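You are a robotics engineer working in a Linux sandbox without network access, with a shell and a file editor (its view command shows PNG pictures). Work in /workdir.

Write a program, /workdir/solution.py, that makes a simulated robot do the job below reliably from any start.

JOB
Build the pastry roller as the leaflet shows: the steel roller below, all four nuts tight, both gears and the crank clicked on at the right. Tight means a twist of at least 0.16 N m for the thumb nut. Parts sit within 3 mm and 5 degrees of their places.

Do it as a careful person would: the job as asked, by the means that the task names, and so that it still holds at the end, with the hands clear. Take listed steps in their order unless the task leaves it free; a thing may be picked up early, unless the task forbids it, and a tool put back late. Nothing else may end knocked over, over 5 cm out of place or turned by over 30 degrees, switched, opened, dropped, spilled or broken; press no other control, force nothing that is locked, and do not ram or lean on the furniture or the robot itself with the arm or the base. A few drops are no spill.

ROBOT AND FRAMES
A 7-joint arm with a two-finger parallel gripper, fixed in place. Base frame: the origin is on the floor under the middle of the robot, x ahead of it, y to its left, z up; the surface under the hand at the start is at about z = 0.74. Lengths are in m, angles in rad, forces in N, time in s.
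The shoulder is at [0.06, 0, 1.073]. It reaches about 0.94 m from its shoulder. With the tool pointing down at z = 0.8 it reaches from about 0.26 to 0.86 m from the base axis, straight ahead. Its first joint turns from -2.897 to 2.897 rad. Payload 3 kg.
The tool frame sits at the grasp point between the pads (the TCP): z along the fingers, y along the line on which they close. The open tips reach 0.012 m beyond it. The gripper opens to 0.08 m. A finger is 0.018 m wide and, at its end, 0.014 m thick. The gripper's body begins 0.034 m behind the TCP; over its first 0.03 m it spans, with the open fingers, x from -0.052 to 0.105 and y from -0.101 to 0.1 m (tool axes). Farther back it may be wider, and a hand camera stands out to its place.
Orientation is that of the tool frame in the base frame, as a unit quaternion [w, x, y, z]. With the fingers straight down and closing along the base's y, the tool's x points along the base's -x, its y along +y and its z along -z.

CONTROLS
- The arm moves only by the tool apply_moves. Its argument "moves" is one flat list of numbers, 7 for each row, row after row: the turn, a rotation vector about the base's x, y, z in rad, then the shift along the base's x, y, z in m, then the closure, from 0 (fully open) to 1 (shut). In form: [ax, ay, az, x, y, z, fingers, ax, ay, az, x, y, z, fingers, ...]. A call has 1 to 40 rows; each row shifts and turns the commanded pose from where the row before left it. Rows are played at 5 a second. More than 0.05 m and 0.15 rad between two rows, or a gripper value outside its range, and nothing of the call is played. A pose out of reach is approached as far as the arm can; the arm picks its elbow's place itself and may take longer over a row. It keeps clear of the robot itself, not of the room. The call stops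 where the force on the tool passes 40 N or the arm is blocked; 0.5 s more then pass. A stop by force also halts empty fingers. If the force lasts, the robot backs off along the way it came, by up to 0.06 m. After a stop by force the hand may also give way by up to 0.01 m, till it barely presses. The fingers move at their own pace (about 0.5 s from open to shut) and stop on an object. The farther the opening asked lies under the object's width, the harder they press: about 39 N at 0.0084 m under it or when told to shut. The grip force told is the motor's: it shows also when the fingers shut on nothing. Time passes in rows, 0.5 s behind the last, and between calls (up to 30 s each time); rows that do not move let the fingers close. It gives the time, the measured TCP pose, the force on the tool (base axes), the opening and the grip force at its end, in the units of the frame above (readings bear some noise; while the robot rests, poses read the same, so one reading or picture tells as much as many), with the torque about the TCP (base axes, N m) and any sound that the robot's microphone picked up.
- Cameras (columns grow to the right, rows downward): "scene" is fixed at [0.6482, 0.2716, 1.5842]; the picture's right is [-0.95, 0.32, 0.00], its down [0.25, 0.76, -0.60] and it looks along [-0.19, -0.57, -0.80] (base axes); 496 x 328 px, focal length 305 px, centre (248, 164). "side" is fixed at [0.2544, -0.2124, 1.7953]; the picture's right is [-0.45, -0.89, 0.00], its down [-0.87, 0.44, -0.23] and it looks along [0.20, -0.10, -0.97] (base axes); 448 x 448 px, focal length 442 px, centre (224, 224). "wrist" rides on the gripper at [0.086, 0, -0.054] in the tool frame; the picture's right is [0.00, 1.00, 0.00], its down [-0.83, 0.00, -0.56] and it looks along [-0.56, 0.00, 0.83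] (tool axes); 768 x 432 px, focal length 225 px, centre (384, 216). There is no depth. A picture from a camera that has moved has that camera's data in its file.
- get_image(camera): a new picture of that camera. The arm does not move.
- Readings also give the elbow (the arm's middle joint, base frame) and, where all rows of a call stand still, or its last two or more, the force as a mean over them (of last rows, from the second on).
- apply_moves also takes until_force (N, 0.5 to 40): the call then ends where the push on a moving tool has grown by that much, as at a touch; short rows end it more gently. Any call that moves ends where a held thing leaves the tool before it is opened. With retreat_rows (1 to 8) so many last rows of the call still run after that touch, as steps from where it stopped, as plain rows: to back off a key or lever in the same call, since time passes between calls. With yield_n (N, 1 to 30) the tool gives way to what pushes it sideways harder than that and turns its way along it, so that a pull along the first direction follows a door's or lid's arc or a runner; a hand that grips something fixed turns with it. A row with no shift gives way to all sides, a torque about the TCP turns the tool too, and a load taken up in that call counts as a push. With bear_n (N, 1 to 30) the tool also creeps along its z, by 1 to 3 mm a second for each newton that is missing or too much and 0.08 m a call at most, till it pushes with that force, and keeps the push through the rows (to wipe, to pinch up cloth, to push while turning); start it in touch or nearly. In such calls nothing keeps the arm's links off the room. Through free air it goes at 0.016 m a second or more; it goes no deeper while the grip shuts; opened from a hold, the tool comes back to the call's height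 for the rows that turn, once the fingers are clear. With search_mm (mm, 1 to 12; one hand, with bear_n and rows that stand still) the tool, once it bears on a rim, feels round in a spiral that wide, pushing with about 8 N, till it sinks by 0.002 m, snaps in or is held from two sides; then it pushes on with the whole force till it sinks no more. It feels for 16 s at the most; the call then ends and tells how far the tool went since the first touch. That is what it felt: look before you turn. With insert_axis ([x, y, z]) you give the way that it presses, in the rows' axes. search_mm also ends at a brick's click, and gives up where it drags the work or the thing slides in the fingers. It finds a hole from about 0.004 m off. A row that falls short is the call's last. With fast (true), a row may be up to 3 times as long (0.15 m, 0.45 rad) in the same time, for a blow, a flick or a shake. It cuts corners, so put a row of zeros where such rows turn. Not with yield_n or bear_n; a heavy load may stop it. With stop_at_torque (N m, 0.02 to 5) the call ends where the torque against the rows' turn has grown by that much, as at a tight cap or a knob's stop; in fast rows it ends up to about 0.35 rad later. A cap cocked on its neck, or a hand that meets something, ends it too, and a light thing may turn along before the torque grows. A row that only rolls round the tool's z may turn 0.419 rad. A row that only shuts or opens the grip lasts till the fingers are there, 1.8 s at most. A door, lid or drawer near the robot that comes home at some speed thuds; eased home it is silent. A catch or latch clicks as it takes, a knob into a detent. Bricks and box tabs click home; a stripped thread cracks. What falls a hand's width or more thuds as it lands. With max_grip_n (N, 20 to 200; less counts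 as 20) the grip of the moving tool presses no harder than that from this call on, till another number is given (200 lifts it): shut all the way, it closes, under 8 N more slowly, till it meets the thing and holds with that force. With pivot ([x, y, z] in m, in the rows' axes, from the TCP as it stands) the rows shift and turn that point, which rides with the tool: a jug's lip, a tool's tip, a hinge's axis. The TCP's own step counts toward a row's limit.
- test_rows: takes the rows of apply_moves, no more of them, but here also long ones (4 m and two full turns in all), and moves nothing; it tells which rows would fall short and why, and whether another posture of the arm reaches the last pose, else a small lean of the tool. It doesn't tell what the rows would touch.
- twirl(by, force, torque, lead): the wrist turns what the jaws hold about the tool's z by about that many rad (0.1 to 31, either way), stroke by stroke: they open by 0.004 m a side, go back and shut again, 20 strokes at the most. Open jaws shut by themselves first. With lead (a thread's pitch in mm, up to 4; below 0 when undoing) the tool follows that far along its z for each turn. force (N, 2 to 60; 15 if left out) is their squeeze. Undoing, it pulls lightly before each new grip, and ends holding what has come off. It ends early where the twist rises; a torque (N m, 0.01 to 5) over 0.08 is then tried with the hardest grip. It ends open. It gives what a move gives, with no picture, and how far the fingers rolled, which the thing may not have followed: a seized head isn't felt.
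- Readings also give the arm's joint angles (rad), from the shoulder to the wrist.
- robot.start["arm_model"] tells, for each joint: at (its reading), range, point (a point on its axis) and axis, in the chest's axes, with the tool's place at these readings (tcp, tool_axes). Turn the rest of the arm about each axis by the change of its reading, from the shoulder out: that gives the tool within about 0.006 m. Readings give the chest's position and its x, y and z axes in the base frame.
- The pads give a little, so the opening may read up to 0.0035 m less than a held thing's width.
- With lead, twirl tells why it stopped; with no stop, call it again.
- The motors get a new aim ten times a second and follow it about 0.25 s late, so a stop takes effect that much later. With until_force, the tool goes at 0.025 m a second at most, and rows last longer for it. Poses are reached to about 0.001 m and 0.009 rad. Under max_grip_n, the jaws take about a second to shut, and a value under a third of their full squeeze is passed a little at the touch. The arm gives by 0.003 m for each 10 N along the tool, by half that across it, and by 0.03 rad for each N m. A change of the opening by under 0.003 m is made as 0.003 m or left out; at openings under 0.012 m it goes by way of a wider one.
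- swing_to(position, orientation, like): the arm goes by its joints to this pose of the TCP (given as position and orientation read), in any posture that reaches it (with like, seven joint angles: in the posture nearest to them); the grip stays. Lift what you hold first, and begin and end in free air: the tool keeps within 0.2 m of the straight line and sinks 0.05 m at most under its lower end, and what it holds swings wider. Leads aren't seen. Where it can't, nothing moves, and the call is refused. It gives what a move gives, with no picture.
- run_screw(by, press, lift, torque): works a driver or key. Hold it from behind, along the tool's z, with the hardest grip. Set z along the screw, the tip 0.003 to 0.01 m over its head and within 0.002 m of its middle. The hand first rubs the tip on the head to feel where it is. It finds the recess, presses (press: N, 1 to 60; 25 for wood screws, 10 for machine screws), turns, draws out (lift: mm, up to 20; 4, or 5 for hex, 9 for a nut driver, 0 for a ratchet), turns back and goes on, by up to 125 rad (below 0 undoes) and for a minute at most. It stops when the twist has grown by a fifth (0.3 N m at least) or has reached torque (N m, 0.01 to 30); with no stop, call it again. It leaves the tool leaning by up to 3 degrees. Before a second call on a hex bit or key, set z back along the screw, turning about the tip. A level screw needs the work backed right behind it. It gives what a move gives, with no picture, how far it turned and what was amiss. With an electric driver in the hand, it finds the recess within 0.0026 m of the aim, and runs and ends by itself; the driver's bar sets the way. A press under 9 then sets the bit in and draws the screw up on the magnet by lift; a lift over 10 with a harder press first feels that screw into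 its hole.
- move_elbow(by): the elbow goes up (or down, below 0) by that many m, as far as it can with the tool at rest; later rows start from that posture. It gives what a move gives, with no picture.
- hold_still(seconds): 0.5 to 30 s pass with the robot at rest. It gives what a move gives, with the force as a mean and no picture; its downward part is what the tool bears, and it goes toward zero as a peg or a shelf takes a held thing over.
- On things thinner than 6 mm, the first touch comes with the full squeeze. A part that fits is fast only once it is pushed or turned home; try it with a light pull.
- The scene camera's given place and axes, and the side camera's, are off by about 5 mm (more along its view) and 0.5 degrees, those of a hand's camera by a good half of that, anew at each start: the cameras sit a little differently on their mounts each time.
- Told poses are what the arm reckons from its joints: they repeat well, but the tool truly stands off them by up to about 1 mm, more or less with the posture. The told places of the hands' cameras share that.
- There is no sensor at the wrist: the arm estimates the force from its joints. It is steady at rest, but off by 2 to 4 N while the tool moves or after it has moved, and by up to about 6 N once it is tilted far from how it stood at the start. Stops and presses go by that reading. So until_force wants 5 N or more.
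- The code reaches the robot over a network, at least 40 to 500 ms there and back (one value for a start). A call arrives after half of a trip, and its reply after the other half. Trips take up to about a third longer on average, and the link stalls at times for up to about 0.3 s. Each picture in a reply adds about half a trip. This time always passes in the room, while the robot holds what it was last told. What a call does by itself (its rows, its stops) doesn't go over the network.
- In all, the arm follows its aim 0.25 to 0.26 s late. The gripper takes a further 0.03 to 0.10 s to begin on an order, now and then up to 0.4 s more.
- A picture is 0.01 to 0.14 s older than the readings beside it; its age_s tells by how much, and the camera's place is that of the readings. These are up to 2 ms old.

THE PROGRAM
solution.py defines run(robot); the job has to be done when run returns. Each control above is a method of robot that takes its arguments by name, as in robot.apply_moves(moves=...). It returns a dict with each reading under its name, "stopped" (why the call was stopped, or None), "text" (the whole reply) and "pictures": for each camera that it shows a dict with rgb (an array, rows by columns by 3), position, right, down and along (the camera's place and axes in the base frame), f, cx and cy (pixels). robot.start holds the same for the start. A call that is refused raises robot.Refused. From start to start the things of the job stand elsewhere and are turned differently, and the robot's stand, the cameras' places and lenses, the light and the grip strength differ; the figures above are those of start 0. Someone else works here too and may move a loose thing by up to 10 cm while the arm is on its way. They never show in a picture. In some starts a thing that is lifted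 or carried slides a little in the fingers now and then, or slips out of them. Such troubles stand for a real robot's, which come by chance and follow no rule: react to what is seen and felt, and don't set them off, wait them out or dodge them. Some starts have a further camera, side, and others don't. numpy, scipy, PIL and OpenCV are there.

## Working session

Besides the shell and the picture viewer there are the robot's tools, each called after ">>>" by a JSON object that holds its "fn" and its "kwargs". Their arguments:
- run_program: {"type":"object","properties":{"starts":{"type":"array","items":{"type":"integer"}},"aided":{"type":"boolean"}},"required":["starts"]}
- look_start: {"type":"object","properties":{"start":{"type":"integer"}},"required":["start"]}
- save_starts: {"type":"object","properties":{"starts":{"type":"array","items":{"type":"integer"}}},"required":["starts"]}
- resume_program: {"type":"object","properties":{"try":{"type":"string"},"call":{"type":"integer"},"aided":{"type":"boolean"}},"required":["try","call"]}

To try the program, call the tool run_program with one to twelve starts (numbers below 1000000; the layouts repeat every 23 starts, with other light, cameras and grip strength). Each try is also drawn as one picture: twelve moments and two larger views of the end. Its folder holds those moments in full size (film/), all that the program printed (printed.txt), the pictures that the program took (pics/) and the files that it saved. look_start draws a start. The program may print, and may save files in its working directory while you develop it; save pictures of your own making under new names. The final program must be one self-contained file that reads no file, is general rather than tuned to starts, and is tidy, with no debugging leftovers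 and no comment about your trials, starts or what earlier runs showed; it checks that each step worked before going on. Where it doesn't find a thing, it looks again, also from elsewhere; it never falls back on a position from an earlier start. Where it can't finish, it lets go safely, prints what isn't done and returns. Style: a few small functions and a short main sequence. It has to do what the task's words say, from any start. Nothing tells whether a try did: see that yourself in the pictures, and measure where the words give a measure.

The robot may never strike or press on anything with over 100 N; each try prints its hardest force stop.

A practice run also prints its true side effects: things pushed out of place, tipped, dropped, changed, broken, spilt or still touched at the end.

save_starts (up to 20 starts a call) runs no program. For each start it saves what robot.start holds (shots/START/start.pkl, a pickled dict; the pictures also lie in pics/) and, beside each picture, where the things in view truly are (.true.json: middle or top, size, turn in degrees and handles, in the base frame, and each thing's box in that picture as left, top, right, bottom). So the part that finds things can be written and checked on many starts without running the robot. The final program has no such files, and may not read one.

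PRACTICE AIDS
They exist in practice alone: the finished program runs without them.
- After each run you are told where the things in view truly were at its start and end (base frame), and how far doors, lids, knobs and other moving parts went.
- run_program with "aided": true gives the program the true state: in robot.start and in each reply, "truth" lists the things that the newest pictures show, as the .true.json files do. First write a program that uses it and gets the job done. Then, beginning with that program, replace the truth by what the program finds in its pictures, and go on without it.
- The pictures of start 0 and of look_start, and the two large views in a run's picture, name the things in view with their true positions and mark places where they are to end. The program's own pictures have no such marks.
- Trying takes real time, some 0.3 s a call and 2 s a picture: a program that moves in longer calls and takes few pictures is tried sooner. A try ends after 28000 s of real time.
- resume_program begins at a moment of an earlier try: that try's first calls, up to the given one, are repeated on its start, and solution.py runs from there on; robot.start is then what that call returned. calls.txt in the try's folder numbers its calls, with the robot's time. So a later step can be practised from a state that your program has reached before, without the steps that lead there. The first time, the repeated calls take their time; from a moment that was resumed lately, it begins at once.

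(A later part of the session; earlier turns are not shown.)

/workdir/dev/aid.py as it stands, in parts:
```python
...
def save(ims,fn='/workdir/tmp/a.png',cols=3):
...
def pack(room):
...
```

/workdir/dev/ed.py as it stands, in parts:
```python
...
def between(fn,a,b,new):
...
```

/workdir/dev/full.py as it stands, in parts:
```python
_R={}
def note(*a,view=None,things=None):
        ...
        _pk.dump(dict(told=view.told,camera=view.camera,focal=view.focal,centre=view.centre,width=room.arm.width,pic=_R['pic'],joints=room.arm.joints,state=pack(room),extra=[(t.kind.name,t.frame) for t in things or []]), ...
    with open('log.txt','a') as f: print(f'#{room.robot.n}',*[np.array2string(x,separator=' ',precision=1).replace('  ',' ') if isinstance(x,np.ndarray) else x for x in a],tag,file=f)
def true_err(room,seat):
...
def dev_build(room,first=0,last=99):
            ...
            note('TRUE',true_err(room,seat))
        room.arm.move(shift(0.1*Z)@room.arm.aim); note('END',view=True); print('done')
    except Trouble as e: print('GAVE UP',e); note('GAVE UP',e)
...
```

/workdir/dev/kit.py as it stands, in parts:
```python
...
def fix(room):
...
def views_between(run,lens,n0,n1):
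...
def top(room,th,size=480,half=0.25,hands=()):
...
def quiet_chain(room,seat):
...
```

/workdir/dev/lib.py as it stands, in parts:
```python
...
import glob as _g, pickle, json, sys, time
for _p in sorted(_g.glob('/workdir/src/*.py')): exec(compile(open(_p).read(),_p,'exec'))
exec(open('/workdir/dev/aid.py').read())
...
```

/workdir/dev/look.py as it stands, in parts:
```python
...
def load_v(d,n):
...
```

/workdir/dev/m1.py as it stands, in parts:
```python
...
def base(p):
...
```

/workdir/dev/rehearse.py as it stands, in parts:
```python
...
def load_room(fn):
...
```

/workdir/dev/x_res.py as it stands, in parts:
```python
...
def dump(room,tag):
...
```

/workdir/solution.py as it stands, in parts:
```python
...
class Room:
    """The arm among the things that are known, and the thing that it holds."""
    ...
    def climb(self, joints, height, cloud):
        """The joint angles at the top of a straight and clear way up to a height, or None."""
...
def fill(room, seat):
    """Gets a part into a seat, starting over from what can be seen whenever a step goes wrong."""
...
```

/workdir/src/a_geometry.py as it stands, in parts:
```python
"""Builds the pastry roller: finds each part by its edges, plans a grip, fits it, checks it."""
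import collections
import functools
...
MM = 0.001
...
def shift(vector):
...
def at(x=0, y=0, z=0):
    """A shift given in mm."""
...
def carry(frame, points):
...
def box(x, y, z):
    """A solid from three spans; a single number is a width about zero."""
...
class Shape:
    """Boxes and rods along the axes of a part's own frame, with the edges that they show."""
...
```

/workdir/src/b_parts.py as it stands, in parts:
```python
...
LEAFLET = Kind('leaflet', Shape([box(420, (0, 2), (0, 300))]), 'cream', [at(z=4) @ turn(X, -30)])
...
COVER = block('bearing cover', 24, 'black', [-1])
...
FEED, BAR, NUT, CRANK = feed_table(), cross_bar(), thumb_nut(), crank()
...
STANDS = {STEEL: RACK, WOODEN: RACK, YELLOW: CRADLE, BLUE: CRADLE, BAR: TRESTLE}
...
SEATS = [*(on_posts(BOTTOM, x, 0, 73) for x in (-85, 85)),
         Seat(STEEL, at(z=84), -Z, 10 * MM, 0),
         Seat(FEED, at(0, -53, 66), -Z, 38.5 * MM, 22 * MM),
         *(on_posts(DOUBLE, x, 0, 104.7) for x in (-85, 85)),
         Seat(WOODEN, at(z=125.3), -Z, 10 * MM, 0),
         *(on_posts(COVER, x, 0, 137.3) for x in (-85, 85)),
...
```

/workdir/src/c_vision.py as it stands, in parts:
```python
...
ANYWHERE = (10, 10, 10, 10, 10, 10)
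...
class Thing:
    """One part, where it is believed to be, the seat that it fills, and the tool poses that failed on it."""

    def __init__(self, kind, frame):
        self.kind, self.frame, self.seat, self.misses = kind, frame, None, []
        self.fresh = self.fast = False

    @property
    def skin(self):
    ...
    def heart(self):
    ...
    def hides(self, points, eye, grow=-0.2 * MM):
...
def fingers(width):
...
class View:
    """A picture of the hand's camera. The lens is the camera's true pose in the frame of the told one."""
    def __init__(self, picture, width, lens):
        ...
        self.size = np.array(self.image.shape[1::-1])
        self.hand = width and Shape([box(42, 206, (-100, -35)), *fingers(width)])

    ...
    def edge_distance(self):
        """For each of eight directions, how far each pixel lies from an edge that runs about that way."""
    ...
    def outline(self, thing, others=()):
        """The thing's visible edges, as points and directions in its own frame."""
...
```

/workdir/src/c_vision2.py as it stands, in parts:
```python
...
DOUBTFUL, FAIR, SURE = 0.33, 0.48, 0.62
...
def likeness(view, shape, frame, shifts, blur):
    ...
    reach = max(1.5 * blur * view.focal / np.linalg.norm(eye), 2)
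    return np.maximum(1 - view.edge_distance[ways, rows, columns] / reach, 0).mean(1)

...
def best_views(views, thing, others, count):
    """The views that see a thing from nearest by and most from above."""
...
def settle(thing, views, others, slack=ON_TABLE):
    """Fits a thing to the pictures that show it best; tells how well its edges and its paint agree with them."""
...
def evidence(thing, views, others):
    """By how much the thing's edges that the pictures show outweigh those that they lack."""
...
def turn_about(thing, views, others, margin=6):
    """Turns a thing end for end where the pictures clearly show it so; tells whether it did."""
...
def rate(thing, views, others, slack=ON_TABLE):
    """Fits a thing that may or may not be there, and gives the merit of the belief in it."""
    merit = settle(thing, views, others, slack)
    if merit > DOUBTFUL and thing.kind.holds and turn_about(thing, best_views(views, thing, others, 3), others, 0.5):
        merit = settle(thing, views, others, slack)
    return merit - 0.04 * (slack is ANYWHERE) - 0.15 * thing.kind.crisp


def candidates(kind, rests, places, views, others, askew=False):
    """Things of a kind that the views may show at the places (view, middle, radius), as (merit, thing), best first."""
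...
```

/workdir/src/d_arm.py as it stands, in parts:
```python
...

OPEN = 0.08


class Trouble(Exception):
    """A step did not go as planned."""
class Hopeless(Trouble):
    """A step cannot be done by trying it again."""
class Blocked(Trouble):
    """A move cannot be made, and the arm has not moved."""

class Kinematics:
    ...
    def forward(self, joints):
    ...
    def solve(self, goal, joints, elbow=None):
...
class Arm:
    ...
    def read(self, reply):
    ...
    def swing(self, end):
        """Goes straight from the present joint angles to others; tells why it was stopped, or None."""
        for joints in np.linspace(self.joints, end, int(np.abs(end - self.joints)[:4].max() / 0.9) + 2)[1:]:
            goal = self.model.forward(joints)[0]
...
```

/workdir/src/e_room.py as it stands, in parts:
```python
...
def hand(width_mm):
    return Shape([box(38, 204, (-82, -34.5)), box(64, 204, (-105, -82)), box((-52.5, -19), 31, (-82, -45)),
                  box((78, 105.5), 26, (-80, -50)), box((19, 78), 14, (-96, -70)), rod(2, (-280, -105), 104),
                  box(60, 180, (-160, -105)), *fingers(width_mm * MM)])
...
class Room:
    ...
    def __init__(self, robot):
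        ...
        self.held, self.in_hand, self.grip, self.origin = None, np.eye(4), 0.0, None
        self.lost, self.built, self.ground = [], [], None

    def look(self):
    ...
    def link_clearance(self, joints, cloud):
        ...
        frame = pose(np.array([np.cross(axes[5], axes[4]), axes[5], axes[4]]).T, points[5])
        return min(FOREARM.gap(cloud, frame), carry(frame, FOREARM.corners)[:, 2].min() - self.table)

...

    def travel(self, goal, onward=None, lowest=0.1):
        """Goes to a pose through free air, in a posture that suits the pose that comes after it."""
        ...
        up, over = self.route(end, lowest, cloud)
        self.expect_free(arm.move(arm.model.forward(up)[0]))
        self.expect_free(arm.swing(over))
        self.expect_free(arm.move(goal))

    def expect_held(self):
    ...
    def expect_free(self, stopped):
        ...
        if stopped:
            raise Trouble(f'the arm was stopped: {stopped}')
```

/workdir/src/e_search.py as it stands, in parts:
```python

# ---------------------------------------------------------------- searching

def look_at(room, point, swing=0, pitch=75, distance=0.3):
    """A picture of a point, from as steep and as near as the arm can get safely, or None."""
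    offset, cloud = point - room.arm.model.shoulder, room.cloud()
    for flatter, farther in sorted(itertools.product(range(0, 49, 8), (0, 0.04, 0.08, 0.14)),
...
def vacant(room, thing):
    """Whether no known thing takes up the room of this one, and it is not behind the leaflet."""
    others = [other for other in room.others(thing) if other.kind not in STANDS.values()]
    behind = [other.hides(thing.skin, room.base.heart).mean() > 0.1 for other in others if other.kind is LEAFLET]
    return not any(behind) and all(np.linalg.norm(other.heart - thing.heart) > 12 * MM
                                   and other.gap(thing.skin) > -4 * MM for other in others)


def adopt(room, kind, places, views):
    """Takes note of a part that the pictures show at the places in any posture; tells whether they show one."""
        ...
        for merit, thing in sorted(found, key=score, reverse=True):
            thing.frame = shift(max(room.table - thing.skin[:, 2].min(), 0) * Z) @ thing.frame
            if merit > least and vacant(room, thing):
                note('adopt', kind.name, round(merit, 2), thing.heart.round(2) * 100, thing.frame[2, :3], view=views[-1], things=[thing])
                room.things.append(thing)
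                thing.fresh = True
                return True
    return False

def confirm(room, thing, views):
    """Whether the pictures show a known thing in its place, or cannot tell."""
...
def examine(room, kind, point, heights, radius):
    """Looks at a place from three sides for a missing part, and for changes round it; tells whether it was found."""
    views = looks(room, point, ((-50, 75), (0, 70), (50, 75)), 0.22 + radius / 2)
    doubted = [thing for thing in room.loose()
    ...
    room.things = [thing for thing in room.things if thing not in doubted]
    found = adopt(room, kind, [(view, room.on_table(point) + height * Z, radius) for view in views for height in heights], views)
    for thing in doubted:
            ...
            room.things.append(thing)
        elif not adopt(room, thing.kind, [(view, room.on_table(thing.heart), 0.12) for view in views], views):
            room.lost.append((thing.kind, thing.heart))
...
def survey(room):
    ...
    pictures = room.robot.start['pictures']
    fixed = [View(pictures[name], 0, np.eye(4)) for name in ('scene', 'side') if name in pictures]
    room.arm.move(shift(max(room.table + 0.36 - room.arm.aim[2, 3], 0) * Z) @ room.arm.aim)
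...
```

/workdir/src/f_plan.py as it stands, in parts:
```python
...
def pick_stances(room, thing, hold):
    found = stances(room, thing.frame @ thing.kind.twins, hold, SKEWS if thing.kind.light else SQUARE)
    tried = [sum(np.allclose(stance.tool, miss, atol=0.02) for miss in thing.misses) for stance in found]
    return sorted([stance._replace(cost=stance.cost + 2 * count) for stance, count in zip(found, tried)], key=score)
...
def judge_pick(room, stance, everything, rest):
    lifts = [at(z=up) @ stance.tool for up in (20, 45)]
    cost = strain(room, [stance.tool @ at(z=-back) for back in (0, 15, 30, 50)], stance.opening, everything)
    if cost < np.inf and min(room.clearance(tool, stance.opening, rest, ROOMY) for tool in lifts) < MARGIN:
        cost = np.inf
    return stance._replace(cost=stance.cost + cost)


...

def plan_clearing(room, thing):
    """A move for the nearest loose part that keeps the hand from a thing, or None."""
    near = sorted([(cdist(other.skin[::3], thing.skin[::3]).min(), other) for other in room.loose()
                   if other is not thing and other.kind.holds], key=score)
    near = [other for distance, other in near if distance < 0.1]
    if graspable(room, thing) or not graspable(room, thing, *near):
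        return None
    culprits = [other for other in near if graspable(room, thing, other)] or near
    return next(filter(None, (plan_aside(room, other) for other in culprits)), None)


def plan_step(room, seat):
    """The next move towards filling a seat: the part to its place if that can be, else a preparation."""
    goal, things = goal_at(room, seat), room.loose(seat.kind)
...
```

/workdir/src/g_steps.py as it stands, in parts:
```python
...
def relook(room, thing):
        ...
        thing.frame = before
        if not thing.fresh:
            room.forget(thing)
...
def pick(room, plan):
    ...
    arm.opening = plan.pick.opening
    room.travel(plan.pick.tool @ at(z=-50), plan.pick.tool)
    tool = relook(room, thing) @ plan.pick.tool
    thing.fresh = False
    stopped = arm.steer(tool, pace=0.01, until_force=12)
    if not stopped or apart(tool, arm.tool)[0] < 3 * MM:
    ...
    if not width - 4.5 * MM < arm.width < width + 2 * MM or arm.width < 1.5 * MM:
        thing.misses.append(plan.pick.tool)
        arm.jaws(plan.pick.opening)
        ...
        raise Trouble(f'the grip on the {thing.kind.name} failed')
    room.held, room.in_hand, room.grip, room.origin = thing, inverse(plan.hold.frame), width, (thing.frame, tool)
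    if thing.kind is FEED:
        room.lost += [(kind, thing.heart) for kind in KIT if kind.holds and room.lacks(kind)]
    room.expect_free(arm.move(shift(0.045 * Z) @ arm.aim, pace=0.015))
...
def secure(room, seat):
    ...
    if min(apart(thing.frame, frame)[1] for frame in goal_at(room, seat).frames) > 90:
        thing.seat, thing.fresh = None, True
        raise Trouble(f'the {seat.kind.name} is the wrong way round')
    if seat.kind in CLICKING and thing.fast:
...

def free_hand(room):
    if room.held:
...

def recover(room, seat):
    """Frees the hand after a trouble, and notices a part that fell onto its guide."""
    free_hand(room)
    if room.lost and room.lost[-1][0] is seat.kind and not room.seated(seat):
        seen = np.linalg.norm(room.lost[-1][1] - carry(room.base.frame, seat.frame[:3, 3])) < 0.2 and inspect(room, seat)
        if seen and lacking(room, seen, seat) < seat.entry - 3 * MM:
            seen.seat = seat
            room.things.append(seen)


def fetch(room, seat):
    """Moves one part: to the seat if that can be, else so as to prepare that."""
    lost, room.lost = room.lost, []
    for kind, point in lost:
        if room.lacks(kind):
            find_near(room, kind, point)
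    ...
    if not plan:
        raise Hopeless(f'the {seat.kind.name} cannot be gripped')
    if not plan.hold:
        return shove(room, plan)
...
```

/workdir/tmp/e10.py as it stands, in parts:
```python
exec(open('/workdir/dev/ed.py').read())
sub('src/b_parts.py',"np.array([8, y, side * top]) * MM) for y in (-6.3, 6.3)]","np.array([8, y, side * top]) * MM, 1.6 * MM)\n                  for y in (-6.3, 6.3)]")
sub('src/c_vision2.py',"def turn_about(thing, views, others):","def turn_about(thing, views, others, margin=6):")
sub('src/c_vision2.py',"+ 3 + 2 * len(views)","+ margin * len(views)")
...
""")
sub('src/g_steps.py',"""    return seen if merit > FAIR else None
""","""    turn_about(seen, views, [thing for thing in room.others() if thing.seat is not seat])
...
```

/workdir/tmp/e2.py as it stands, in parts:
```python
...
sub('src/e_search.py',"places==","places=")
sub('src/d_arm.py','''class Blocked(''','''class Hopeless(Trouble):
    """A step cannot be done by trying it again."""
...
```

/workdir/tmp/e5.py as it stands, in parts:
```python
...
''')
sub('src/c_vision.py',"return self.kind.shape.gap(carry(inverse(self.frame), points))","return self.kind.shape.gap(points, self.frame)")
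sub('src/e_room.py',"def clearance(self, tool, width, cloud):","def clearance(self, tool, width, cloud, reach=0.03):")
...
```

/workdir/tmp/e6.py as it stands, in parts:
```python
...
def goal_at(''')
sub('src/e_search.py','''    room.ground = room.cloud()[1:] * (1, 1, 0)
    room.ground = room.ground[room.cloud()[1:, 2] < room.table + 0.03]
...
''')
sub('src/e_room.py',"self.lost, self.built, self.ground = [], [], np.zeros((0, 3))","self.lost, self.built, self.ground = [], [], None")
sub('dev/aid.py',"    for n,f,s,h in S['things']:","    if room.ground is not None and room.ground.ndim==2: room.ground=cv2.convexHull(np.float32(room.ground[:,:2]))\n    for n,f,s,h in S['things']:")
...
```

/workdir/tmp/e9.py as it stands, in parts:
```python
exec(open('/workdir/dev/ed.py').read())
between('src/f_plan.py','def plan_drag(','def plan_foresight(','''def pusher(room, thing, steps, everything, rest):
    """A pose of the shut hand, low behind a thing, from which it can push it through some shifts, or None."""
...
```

View /workdir/tmp/a.png

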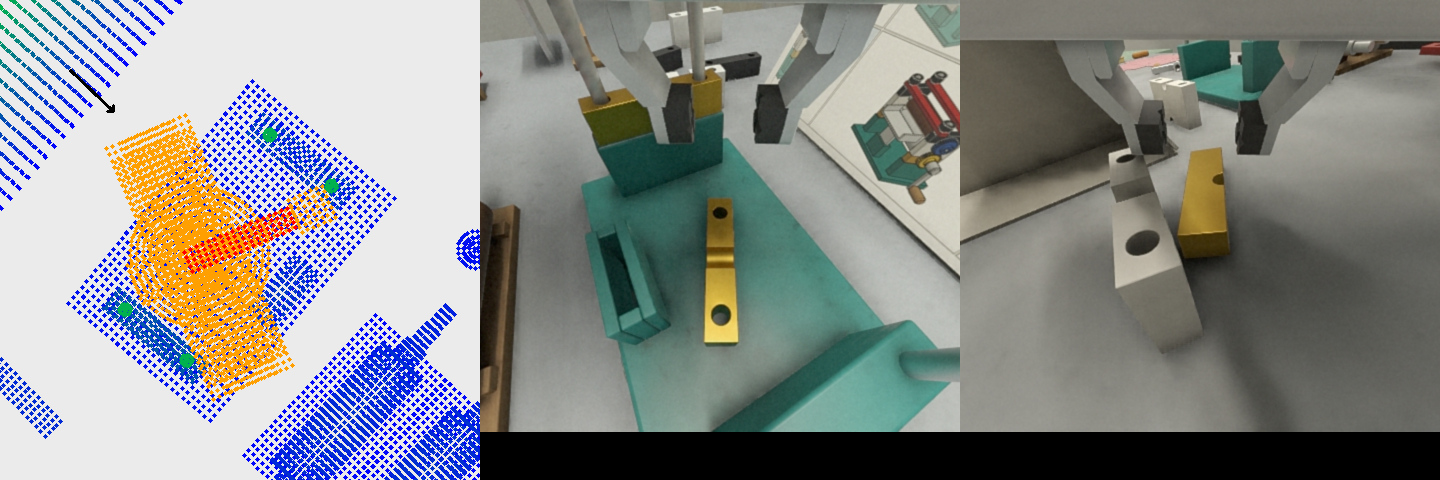

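```bash
cd /workdir; cat dev/ed.py; cp -r src tmp/src_ctx7; cat > tmp/e1.py <<'E'
exec(open('/workdir/dev/ed.py').read())
def rep(f,a,b):
    p='/workdir/src/'+f; s=open(p).read(); assert s.count(a)==1,(f,a,s.count(a)); open(p,'w').write(s.replace(a,b))
# swings
rep('d_arm.py','''        """Goes straight from the present joint angles to others; tells why it was stopped, or None."""
        for joints in np.linspace(self.joints, end, int(np.abs(end - self.joints)[:4].max() / 0.9) + 2)[1:]:''',
'''        """Goes to other joint angles in strides short enough to keep the way straight; tells why it was stopped."""
        for joints in np.linspace(self.joints, end, int(np.abs((end - self.joints) / STRIDES).max()) + 2)[1:]:''')
rep('d_arm.py','OPEN = 0.08\n','OPEN = 0.08\nSTRIDES = (0.9, 0.9, 0.9, 0.9, 0.5, 0.6, 1.4)\n')
rep('d_arm.py','"""A move cannot be made, and the arm has not moved."""','"""The arm cannot make a move, though nothing is in its way."""')
# hand in pictures
rep('c_vision.py','self.hand = width and Shape([box(42, 206, (-100, -35)), *fingers(width)])','self.hand = None if width is None else Shape([box(42, 206, (-100, -35)), *fingers(width)])')
rep('e_search.py','View(pictures[name], 0, np.eye(4))','View(pictures[name], None, np.eye(4))')
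rep('c_vision.py','''    """One part, where it is believed to be, the seat that it fills, and the tool poses that failed on it."""

    def __init__(self, kind, frame):
        self.kind, self.frame, self.seat, self.misses = kind, frame, None, []
        self.fresh = self.fast = False
''','''    """One part, where it is believed to be, the seat that it fills, and whether it is fast there."""

    def __init__(self, kind, frame):
        self.kind, self.frame, self.seat, self.fast = kind, frame, None, False
''')
rep('c_vision2.py','''    return np.maximum(1 - view.edge_distance[ways, rows, columns] / reach, 0).mean(1)''',
'''    return np.maximum(1 - view.edge_distance[ways, rows, columns] / reach, 0).sum(1) / max(len(edges), 1)''')
rep('c_vision2.py','''    """Fits a thing that may or may not be there, and gives the merit of the belief in it."""
    merit = settle(thing, views, others, slack)
    if merit > DOUBTFUL and thing.kind.holds and turn_about(thing, best_views(views, thing, others, 3), others, 0.5):
        merit = settle(thing, views, others, slack)
    return merit - 0.04 * (slack is ANYWHERE) - 0.15 * thing.kind.crisp
''','''    """Fits a thing that may or may not be there; gives the merit of the belief, which is low if little of it shows."""
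    merit, handicap = settle(thing, views, others, slack), 0.04 * (slack is ANYWHERE) + 0.15 * thing.kind.crisp
    if merit < DOUBTFUL or not thing.kind.holds:
        return merit - handicap
    views = best_views(views, thing, others, 3)
    if turn_about(thing, views, others, 0.5):
        merit = settle(thing, views, others, slack)
    shown = evidence(thing, views, others) / len(thing.kind.shape.outline(thing.frame[2, :3]))
    return min(merit - handicap, 0.3 + 0.45 * shown)
''')
# room
rep('e_room.py','box((78, 105.5), 26, (-80, -50))','box((76, 107.5), 30, (-82, -48))')
rep('e_room.py','''        self.lost, self.built, self.ground = [], [], None
''','''        self.built, self.ground = [], None
        self.lost, self.fresh, self.spurned, self.misses = [], [], [], []
''')
rep('e_room.py','''    def travel(self, goal, onward=None, lowest=0.1):''','''    def slide(self, start, end, goal, cloud):
        """Goes straight to a pose, feeling its way where the room between the two postures is narrow."""
        narrow = min(self.path_clearance(joints, cloud).min() for joints in np.linspace(start, end, 9)) < 7 * MM
        self.expect_free(self.arm.move(goal, pace=0.01, until_force=18) if narrow else self.arm.move(goal))

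    def travel(self, goal, onward=None, lowest=0.1):''')
rep('e_room.py','''        self.expect_free(arm.move(arm.model.forward(up)[0]))
        self.expect_free(arm.swing(over))
        self.expect_free(arm.move(goal))
''','''        self.slide(arm.joints, up, arm.model.forward(up)[0], cloud)
        self.expect_free(arm.swing(over))
        self.slide(over, end, goal, cloud)
''')
rep('e_room.py','''            raise Trouble(f'the arm was stopped: {stopped}')''','''            raise (Blocked if "robot's body" in stopped else Trouble)(f'the arm was stopped: {stopped}')''')
# search
rep('e_search.py','''    """Whether no known thing takes up the room of this one, and it is not behind the leaflet."""
    others = [other for other in room.others(thing) if other.kind not in STANDS.values()]
    behind = [other.hides(thing.skin, room.base.heart).mean() > 0.1 for other in others if other.kind is LEAFLET]
    return not any(behind) and all(np.linalg.norm(other.heart - thing.heart) > 12 * MM
                                   and other.gap(thing.skin) > -4 * MM for other in others)
''','''    """Whether a thing can be where it seems: in reach, on the table, in free room, and not at a spurned place."""
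    others = [other for other in room.others(thing) if other.kind not in STANDS.values()]
    spurned = sum(np.linalg.norm(point - thing.heart) < 12 * MM for point in room.spurned)
    return (spurned < 2 and np.linalg.norm((thing.heart - room.arm.model.shoulder)[:2]) < 1.0
            and thing.heart[2] > room.table
            and all(np.linalg.norm(other.heart - thing.heart) > 12 * MM and other.gap(thing.skin) > -4 * MM
                    for other in others))
''')
rep('e_search.py','''            thing.frame = shift(max(room.table - thing.skin[:, 2].min(), 0) * Z) @ thing.frame
            if merit > least and vacant(room, thing):
''','''            if merit > least and vacant(room, thing):
                thing.frame = shift(np.clip(room.table - thing.skin[:, 2].min(), 0, 3 * MM) * Z) @ thing.frame
''')
rep('e_search.py','''                thing.fresh = True
''','''                room.fresh.append(thing)
''')
# planning
rep('f_plan.py','''    tried = [sum(np.allclose(stance.tool, miss, atol=0.02) for miss in thing.misses) for stance in found]''',
'''    tried = [sum(np.allclose(stance.tool, miss, atol=0.02) for miss in room.misses) for stance in found]''')
rep('f_plan.py','''    lifts = [at(z=up) @ stance.tool for up in (20, 45)]
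    cost = strain(room, [stance.tool @ at(z=-back) for back in (0, 15, 30, 50)], stance.opening, everything)
    if cost < np.inf and min(room.clearance(tool, stance.opening, rest, ROOMY) for tool in lifts) < MARGIN:
        cost = np.inf
    return stance._replace(cost=stance.cost + cost)
''','''    """Adds the cost of going in and lifting; each failed try asks for more room from the other things."""
    poses, lifts = [stance.tool @ at(z=-back) for back in (0, 15, 30, 50)], [at(z=up) @ stance.tool for up in (20, 45)]
    cost = strain(room, poses, stance.opening, everything)
    if cost < np.inf:
        gap = min(hand(round(stance.opening / MM)).gap(rest, tool, ROOMY) for tool in poses + lifts)
        cost += np.inf if gap < MARGIN * min(1 + len(room.misses), 3) else 1 - gap / ROOMY
    return stance._replace(cost=stance.cost + cost)
''')
# steps
rep('g_steps.py','        if not thing.fresh:','        if thing not in room.fresh:')
rep('g_steps.py','''    room.travel(plan.pick.tool @ at(z=-50), plan.pick.tool)
    tool = relook(room, thing) @ plan.pick.tool
    thing.fresh = False
    stopped''','''    room.misses.append(plan.pick.tool)
    room.travel(plan.pick.tool @ at(z=-50), plan.pick.tool)
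    room.misses.pop()
    tool, room.fresh = relook(room, thing) @ plan.pick.tool, []
    stopped''')
rep('g_steps.py','        thing.misses.append(plan.pick.tool)','        room.misses.append(plan.pick.tool)')
rep('g_steps.py','''width, (thing.frame, tool)
''','''width, (thing.frame, tool)
    room.misses = []
''')
rep('g_steps.py','''        thing.seat, thing.fresh = None, True
        raise''','''        thing.seat, room.fresh = None, [thing]
        raise''')
rep('g_steps.py','''        thing.seat, thing.fresh = None, True
    return False''','''        thing.seat, room.fresh = None, [thing]
    return False''')
s=open('/workdir/src/g_steps.py').read()
a=s.index('def free_hand(room):'); b=s.index('def fetch(room, seat):')
s=s[:a]+'''def recover(room, seat):
    """After a trouble: measures the base anew, frees the hand, and notices a part that fell onto its guide."""
    if not room.held and room.clearance(room.arm.tool, room.arm.opening, room.cloud()) < 20 * MM:
        withdraw(room)
    views = view_base(room, carry(room.base.frame, seat.frame[:3, 3]))
    if room.held:
        put_back(room)
    elif room.lacks(seat.kind) and not room.seated(seat):
        merit, seen = match_on_guide(room, seat, views)
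        if merit > FAIR and lacking(room, seen, seat) < seat.entry - 3 * MM:
            seen.seat = seat
            room.things.append(seen)


'''+s[b:]
open('/workdir/src/g_steps.py','w').write(s)
rep('g_steps.py','''        raise Hopeless(f'the {seat.kind.name} cannot be gripped')
''','''        for thing in room.loose(seat.kind):
            room.spurned.append(thing.heart)
            room.forget(thing)
        room.misses = []
        raise Trouble(f'the {seat.kind.name} cannot be gripped')
''')
E
python3 tmp/e1.py; grep -n "fresh\|misses" src/*.py
```

```text
def sub(fn,a,b,cnt=1):
    fn='/workdir/'+fn; s=open(fn).read(); assert a in s,(fn,a); open(fn,'w').write(s.replace(a,b) if cnt==0 else s.replace(a,b,cnt))
def between(fn,a,b,new):
    fn='/workdir/'+fn; s=open(fn).read(); i=s.index(a); j=s.index(b,i) if b else len(s); open(fn,'w').write(s[:i]+new+s[j:])
src/e_room.py:24:        self.lost, self.fresh, self.spurned, self.misses = [], [], [], []
src/e_search.py:57:                room.fresh.append(thing)
src/f_plan.py:45:    tried = [sum(np.allclose(stance.tool, miss, atol=0.02) for miss in room.misses) for stance in found]
src/f_plan.py:70:        cost += np.inf if gap < MARGIN * min(1 + len(room.misses), 3) else 1 - gap / ROOMY
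src/g_steps.py:21:        if thing not in room.fresh:
src/g_steps.py:60:    room.misses.append(plan.pick.tool)
src/g_steps.py:62:    room.misses.pop()
src/g_steps.py:63:    tool, room.fresh = relook(room, thing) @ plan.pick.tool, []
src/g_steps.py:69:        room.misses.append(plan.pick.tool)
src/g_steps.py:74:    room.misses = []
src/g_steps.py:262:        thing.seat, room.fresh = None, [thing]
src/g_steps.py:273:        thing.seat, room.fresh = None, [thing]
src/g_steps.py:317:        room.misses = []
```

```bash
cd /workdir; cat > tmp/t56.py <<'E'
exec(open('/workdir/dev/kit.py').read())
def note(*a,**k): print('  ',*a)
for run,vn,n0,n1,kind in (('033_start21',47,438,450,FEED),('033_start19',73,450,463,COVER),('033_start17',97,550,563,NUT)):
    room,v,ex=load_v('/workdir/runs/'+run,vn); V=views_between(run,room.lens,n0,n1)[-3:]; p=room.lost[-1][1]; t0=time.time()
    over=int(np.linalg.norm((p-room.base.heart)[:2])<0.22)
    print(run,p.round(2),len(V),adopt(room,kind,[(v,room.on_table(p)+h*Z,0.16) for v in V for h in (0,0.012)],V),round(time.time()-t0))
    if room.things[-1].kind is kind: print(quiet_chain(room,next(s for s in SEATS if s.kind is kind and not any(s is b for b in room.built))),round(time.time()-t0))
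E
OMP_NUM_THREADS=1 timeout 550 python3 tmp/t56.py; python3 tmp/t53.py 033_start17 97 538 563;  cp tmp/a.png tmp/b.png; python3 tmp/t53.py 033_start19 73 438 463 0.427 0.557 0.75; python3 -c "
import cv2,numpy as np
a,b=cv2.imread('/workdir/tmp/b.png'),cv2.imread('/workdir/tmp/a.png'); cv2.imwrite('/workdir/tmp/a.png',np.vstack([a[:972],b[324:972]]))"
```

```text
   adopt feed table 0.66 [40. 85. 77.] [-0.    0.96  0.27]
033_start21 [0.43 0.73 1.03] 3 True 5
['NONE'] 5
   adopt bearing cover 0.68 [42. 54. 77.] [-0.93 -0.01  0.37]
033_start19 [0.37 0.41 0.95] 3 True 4
['bear4', 'bear7', 'bear5'] 39
033_start17 [ 0.62 -0.03  0.95] 3 False 5
```

View /workdir/tmp/a.png

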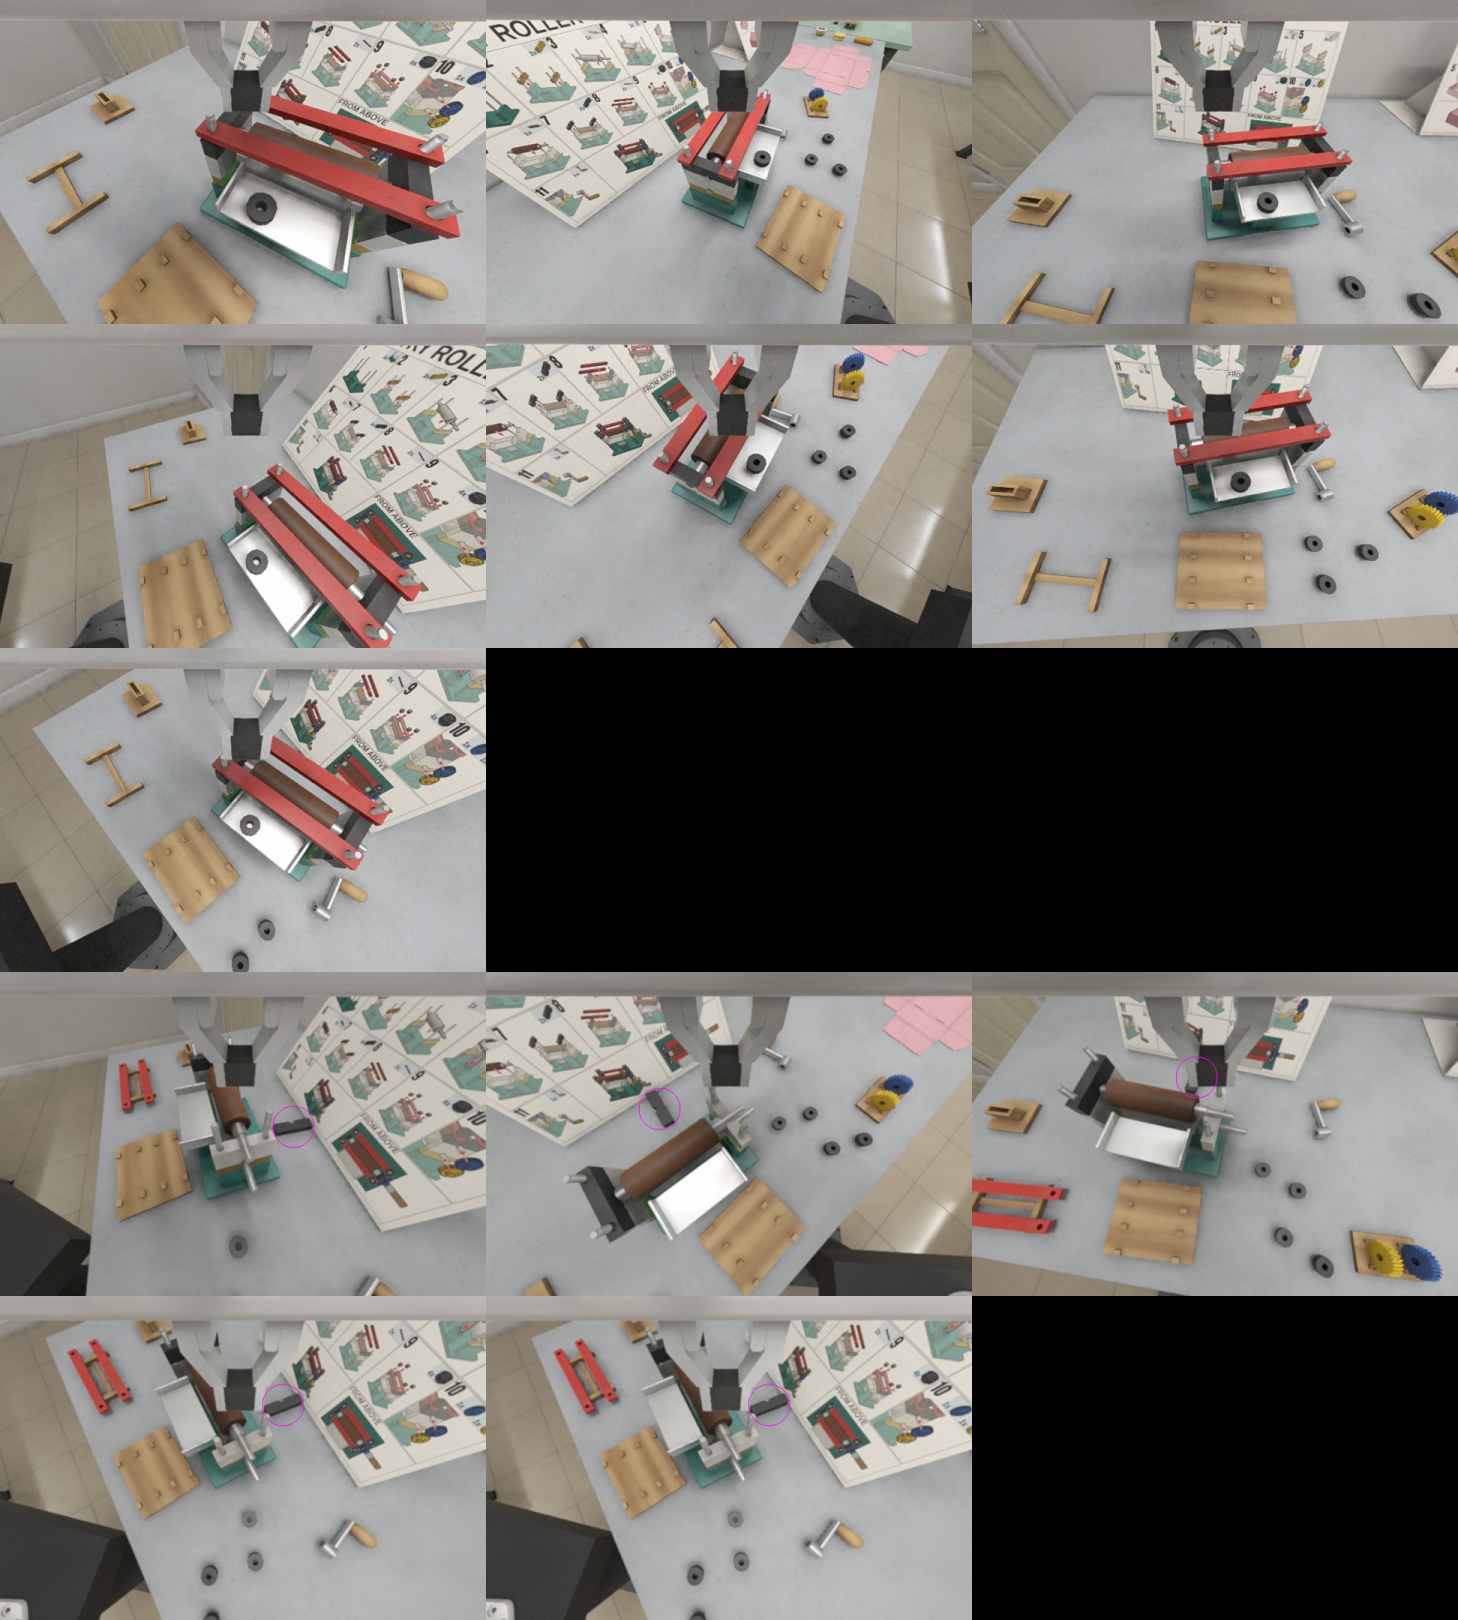

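```bash
cd /workdir; cat > tmp/t57.py <<'E'
exec(open('/workdir/dev/kit.py').read())
def note(*a,**k): print('  ',*a)
run,vn,n0,n1,kind='033_start21',47,438,450,FEED
room,v,ex=load_v('/workdir/runs/'+run,vn); V=views_between(run,room.lens,n0,n1)[-3:]; p=room.lost[-1][1]; t0=time.time()
adopt(room,COVER,[(v,room.on_table(p),0.16) for v in V],V)
adopt(room,kind,[(v,room.on_table(p),0.16) for v in V],V); th=room.things[-1]
near=[t for t in room.loose() if t is not th and np.linalg.norm(t.heart-th.heart)<0.2]; print([t.kind.name for t in near])
print(graspable(room,th),graspable(room,th,*near),graspable(room,th,holds=FEED.spares),graspable(room,th,*near,holds=FEED.spares))
print(sum(len(pick_stances(room,th,h)) for h in FEED.holds),sum(len(pick_stances(room,th,h)) for h in FEED.spares))
pickle.dump(pack(room),open('tmp/far_feed.pkl','wb'))
E
OMP_NUM_THREADS=1 timeout 550 python3 tmp/t57.py
```

```text
   adopt bearing cover 0.58 [33. 69. 75.] [ 0. -0.  1.]
   adopt feed table 0.66 [40. 85. 77.] [-0.    0.96  0.27]
['double bearing', 'bearing cover']
False False False False
8 20
```

```bash
cd /workdir; cat > tmp/t58.py <<'E'
exec(open('/workdir/dev/kit.py').read())
room=fix(load_room('tmp/far_feed.pkl')); th=room.things[-1]
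near=[t for t in room.loose() if t is not th and np.linalg.norm(t.heart-th.heart)<0.2]
rest=room.cloud(th,*near); m=room.arm.model
for h in FEED.holds+FEED.spares:
    for s in pick_stances(room,th,h):
        H=hand(round(s.opening/MM))
        print(round(h.cost,1),round(h.width*1000),s.tool[:3,3].round(3),s.tool[:3,2].round(2),'rest %.0f self %.0f table %.0f'%(1000*H.gap(rest,s.tool),1000*H.gap(th.skin,s.tool),1000*room.clearance(s.tool,s.opening,np.zeros((1,3)))),m.posture(s.tool) is not None, m.posture(s.tool@at(z=-50)) is not None)
save([top(room,th)],cols=1)
E
OMP_NUM_THREADS=1 timeout 550 python3 tmp/t58.py
```

```text
2 40 [0.36 0.81 0.75] [ 0.36  0.36 -0.86] rest 30 self 5 table -3 True True
2 40 [0.36 0.81 0.75] [ 0.36  0.36 -0.86] rest 30 self 5 table -3 True True
2 40 [0.36 0.81 0.75] [ 0.5   0.51 -0.7 ] rest 30 self 5 table -3 True True
2 40 [0.36 0.81 0.75] [ 0.5   0.51 -0.7 ] rest 30 self 5 table -3 True True
2 40 [0.36 0.81 0.75] [ 0.36  0.36 -0.86] rest 30 self 5 table -3 True True
2 40 [0.36 0.81 0.75] [ 0.36  0.36 -0.86] rest 30 self 5 table -3 True True
2 40 [0.38 0.83 0.76] [ 0.61  0.62 -0.49] rest 30 self 5 table -4 False True
2 40 [0.38 0.83 0.76] [ 0.61  0.62 -0.49] rest 30 self 5 table -4 False True
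6.5 40 [0.37 0.82 0.76] [ 0.5   0.51 -0.7 ] rest 30 self 5 table 4 True True
6.5 40 [0.37 0.82 0.76] [ 0.61  0.62 -0.49] rest 30 self 5 table -6 False True
6.5 40 [0.37 0.82 0.76] [ 0.61  0.62 -0.49] rest 30 self 5 table -6 False True
6.5 40 [0.37 0.82 0.76] [ 0.5   0.51 -0.7 ] rest 30 self 5 table 4 True True
7.5 40 [0.37 0.81 0.76] [ 0.5   0.51 -0.7 ] rest 30 self 5 table 9 True True
7.5 40 [0.37 0.81 0.76] [ 0.61  0.62 -0.49] rest 30 self 5 table -3 False True
7.5 40 [0.37 0.81 0.76] [ 0.61  0.62 -0.49] rest 30 self 5 table -3 False True
7.5 40 [0.37 0.81 0.76] [ 0.5   0.51 -0.7 ] rest 30 self 5 table 9 True True
7.5 40 [0.35 0.8  0.75] [ 0.36  0.36 -0.86] rest 30 self 5 table -3 True True
7.5 40 [0.35 0.8  0.75] [ 0.36  0.36 -0.86] rest 30 self 5 table -3 True True
7.5 40 [0.35 0.8  0.75] [ 0.5   0.51 -0.7 ] rest 30 self 5 table -4 True True
7.5 40 [0.35 0.8  0.75] [ 0.5   0.51 -0.7 ] rest 30 self 5 table -4 True True
7.5 40 [0.35 0.8  0.75] [ 0.36  0.36 -0.86] rest 30 self 5 table -3 True True
7.5 40 [0.35 0.8  0.75] [ 0.36  0.36 -0.86] rest 30 self 5 table -3 True True
8.5 40 [0.35 0.8  0.76] [ 0.36  0.36 -0.86] rest 30 self 5 table 2 True True
8.5 40 [0.35 0.8  0.76] [ 0.36  0.36 -0.86] rest 30 self 5 table 2 True True
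8.5 40 [0.35 0.8  0.75] [ 0.5   0.51 -0.7 ] rest 30 self 5 table 0 True True
8.5 40 [0.35 0.8  0.75] [ 0.5   0.51 -0.7 ] rest 30 self 5 table 0 True True
8.5 40 [0.35 0.8  0.76] [ 0.36  0.36 -0.86] rest 30 self 5 table 2 True True
8.5 40 [0.35 0.8  0.76] [ 0.36  0.36 -0.86] rest 30 self 5 table 2 True True
```

```bash
cd /workdir; cat > tmp/t58.py <<'E'
exec(open('/workdir/dev/kit.py').read())
room=fix(load_room('tmp/far_feed.pkl')); th=room.things[-1]
near=[t for t in room.loose() if t is not th and np.linalg.norm(t.heart-th.heart)<0.2]
rest=room.cloud(th,*near); m=room.arm.model; ev=np.vstack([rest,th.skin])
for h in FEED.holds+FEED.spares:
    for s in pick_stances(room,th,h):
        P=[s.tool@at(z=-b) for b in (0,15,30,50)]; c=[room.clearance(p,s.opening,ev) for p in P]
        if min(c)>0.002:
            j=m.posture(P[-1]); o=m.solve(P[0],j); print(np.array(c)*1000,j,o,room.link_clearance(j,ev),o is not None and room.link_clearance(o,ev),judge_pick(room,s,ev,rest).cost)
print([(t.kind.name,t.heart.round(2)) for t in room.things if np.linalg.norm(t.heart-th.heart)<0.4])
E
OMP_NUM_THREADS=1 timeout 550 python3 tmp/t58.py
```

```text
[ 4.36  5.   11.27 27.84] [ 1.56  1.24 -0.52  1.22 -0.27  0.09 -2.14] [ 1.41  1.47 -0.44  0.8  -0.24  0.24 -2.2 ] 0.025935155207223105 -0.010015846527904104 inf
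[ 4.36  5.   11.27 27.84] [ 1.56  1.24 -0.52  1.22 -0.27  0.09 -2.14] [ 1.41  1.47 -0.44  0.8  -0.24  0.24 -2.2 ] 0.025935155207223056 -0.010015846527903549 inf
[ 5.    5.71 16.05 30.  ] [ 1.57  1.22 -0.52  1.26 -0.27  0.08 -2.13] [ 1.43  1.43 -0.45  0.87 -0.25  0.21 -2.19] 0.029330407241264247 -0.00555985641723078 inf
[ 5.    5.71 16.05 30.  ] [ 1.57  1.22 -0.52  1.26 -0.27  0.08 -2.13] [ 1.43  1.43 -0.45  0.87 -0.25  0.21 -2.19] 0.029330407241264348 -0.0055598564172302245 inf
[('leaflet', array([0.64, 0.7 , 0.87])), ('holder', array([0.13, 0.78, 0.75])), ('cross bar', array([0.09, 0.61, 0.76])), ('bearing cover', array([0.17, 0.67, 0.75])), ('double bearing', array([0.35, 0.74, 0.76])), ('stand', array([0.09, 0.61, 0.74])), ('double bearing', array([0.46, 0.62, 0.76])), ('bearing cover', array([0.33, 0.69, 0.75])), ('feed table', array([0.4 , 0.85, 0.77]))]
```

```bash
cd /workdir; cat >> dev/ed.py <<'E'
def rep(f,a,b):
    p='/workdir/src/'+f; s=open(p).read(); assert s.count(a)==1,(f,a,s.count(a)); open(p,'w').write(s.replace(a,b))
E
cat > tmp/e2.py <<'E'
exec(open('/workdir/dev/ed.py').read())
rep('e_room.py','carry(frame, FOREARM.corners)[:, 2].min()','carry(frame, FOREARM.edges[:, :3])[:, 2].min()')
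between('src/f_plan.py','def plan_clearing','def plan_step','''def plan_clearing(room, thing):
    """A move for the nearest loose part that keeps the hand from a thing, or None."""
    near = sorted([(cdist(other.skin[::3], thing.skin[::3]).min(), other) for other in room.loose()
                   if other is not thing and other.kind.holds], key=score)
    near = [other for distance, other in near if distance < 0.12]
    for holds in (thing.kind.holds, thing.kind.spares):
        if not graspable(room, thing, holds=holds) and graspable(room, thing, *near, holds=holds):
            culprits = [other for other in near if graspable(room, thing, other, holds=holds)] or near
            return next(filter(None, (plan_aside(room, other) for other in culprits)), None)
    return None


''')
between('src/e_search.py','def adopt','def confirm','''def spot(room, kind, places, views):
    """The part that the pictures show at the places, in any posture, or None."""
    found = []
    for postures, least in ((kind.postures, SURE), (kind.leans, FAIR)):
        found += candidates(kind, postures, places, views, room.others(), askew=True)
        for merit, thing in sorted(found, key=score, reverse=True):
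            if merit > least and vacant(room, thing):
                note('spot', kind.name, round(merit, 2), thing.heart.round(2) * 100, thing.frame[2, :3], view=views[-1], things=[thing])
                thing.frame = shift(np.clip(room.table - thing.skin[:, 2].min(), 0, 3 * MM) * Z) @ thing.frame
                return thing
    return None


def adopt(room, kind, views, point, heights, radius):
    """Takes note of a part that the pictures show near a point, and a closer look confirms; tells whether they do."""
    thing = spot(room, kind, [(view, room.on_table(point) + up * Z, radius) for view in views for up in heights], views)
    if thing and np.linalg.norm((thing.heart - point)[:2]) > 0.05:
        point, closer = thing.heart, looks(room, thing.heart, THREE_SIDES, 0.24)
        places = [(view, room.on_table(point) + up * Z, 0.04) for view in closer for up in heights]
        thing = spot(room, kind, places, views + closer) if closer else thing
    if thing:
        room.things.append(thing)
        room.fresh.append(thing)
    return bool(thing)


''')
rep('e_search.py','looks(room, point, ((-50, 75), (0, 70), (50, 75)), 0.22 + radius / 2)','looks(room, point, THREE_SIDES, 0.22 + radius / 2)')
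rep('e_search.py','adopt(room, kind, [(view, room.on_table(point) + height * Z, radius) for view in views for height in heights], views)','adopt(room, kind, views, point, heights, radius)')
rep('e_search.py','adopt(room, thing.kind, [(view, room.on_table(thing.heart), 0.12) for view in views], views)','adopt(room, thing.kind, views, thing.heart, [0], 0.12)')
rep('e_search.py','''# ---------------------------------------------------------------- searching
''','''# ---------------------------------------------------------------- searching

THREE_SIDES = ((-50, 75), (0, 70), (50, 75))

''')
E
python3 tmp/e2.py; cat > tmp/t58.py <<'E'
exec(open('/workdir/dev/kit.py').read())
room=fix(load_room('tmp/far_feed.pkl')); t0=time.time()
print(quiet_chain(room,SEATS[3]),time.time()-t0)
E
OMP_NUM_THREADS=1 timeout 550 python3 tmp/t58.py; grep -n "spot" src/*.py | grep -v spots | head -20
```

```text
['doub1', 'feed10', 'feed5'] 3.6462855339050293
src/e_search.py:50:def spot(room, kind, places, views):
src/e_search.py:57:                note('spot', kind.name, round(merit, 2), thing.heart.round(2) * 100, thing.frame[2, :3], view=views[-1], things=[thing])
src/e_search.py:65:    thing = spot(room, kind, [(view, room.on_table(point) + up * Z, radius) for view in views for up in heights], views)
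src/e_search.py:69:        thing = spot(room, kind, places, views + closer) if closer else thing
src/e_search.py:137:    tries += [(spot, [0], 0.13) for spot in ring_round(room, room.on_table(point), 0.17)]
src/e_search.py:150:def spot_base(room, fixed):
src/e_search.py:188:    views = next(filter(None, (calibrate(room, guess) for guess in spot_base(room, fixed))), None)
src/f_plan.py:141:        if len(chosen) < 3 and all(np.linalg.norm(spot - other) > 0.07 for other in chosen):
src/f_plan.py:142:            chosen.append(spot)
src/f_plan.py:150:    bare = [shift(spot) @ turn(Z, heading) @ lie
```

```bash
cd /workdir; sed -i 's/def spot(room/def recognise(room/; s/thing = spot(room/thing = recognise(room/' src/e_search.py; cat > src/h_main.py <<'E'


# ---------------------------------------------------------------- the job

def stand_clear(room):
    """Sets down whatever is held and takes the hand up, away from the work."""
    for _ in range(3):
        with contextlib.suppress(Trouble):
            if room.held:
                put_back(room)
            top = room.climb(room.arm.joints, room.table + 0.3, room.cloud())
            if top is not None:
                room.arm.move(room.arm.model.forward(top)[0])
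            return


def run(robot):
    room = Room(robot)
    try:
        survey(room)
        for seat in SEATS:
            fill(room, seat)
        print('The pastry roller is built.')
    except Trouble as trouble:
        print(f'Stopped because {trouble}. Not fitted:', ', '.join(seat.kind.name for seat in SEATS[len(room.built):]))
    stand_clear(room)
E
sed -i 's/^import collections$/import collections\nimport contextlib/' src/a_geometry.py
python3 - <<'E'
s=open('/workdir/dev/full.py').read()
s=s.replace("""    with open('log.txt','a')""","""    if a[0]=='spot':
        sh=things[0].kind.shape; c=carry(things[0].frame,(sh.low.min(0)+sh.high.max(0))/2)
        tag='err %.0f '%(1000*min([np.linalg.norm(np.array(t['centre'])-c) for t in _R.get('truth') or [] if t['name']==a[1]]+[0.999]))+tag
    with open('log.txt','a')""")
s=s.replace("room.arm.move(shift(0.1*Z)@room.arm.aim); note","stand_clear(room); note")
open('/workdir/dev/full.py','w').write(s)
E
cat > dev/lg.sh <<'E'
for d in /workdir/runs/$1_start${2:-*}; do echo "== ${d##*_}"; grep -E 'DROP|TROUBLE|spot|doubted|GAVE|END|shoved|missing|pressed|base found|plan .* False' $d/log.txt | sed 's/the force on the tool passed its limit at 40 N.*/40N/; s/TROUBLE the /T /; s/ bearing//; s/\[[^]]*\] 0.0 $//' | cut -c1-${3:-96}; done
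E
echo "SEED=2; PROB=0.45" > tmp/drop_cfg.py; sh dev/mk.sh dev/full.py dev/r_all.py tmp/drop_cfg.py dev/r_drop.py; python3 -m pyflakes solution.py 2>/dev/null | head
```

```text
(no output)
```

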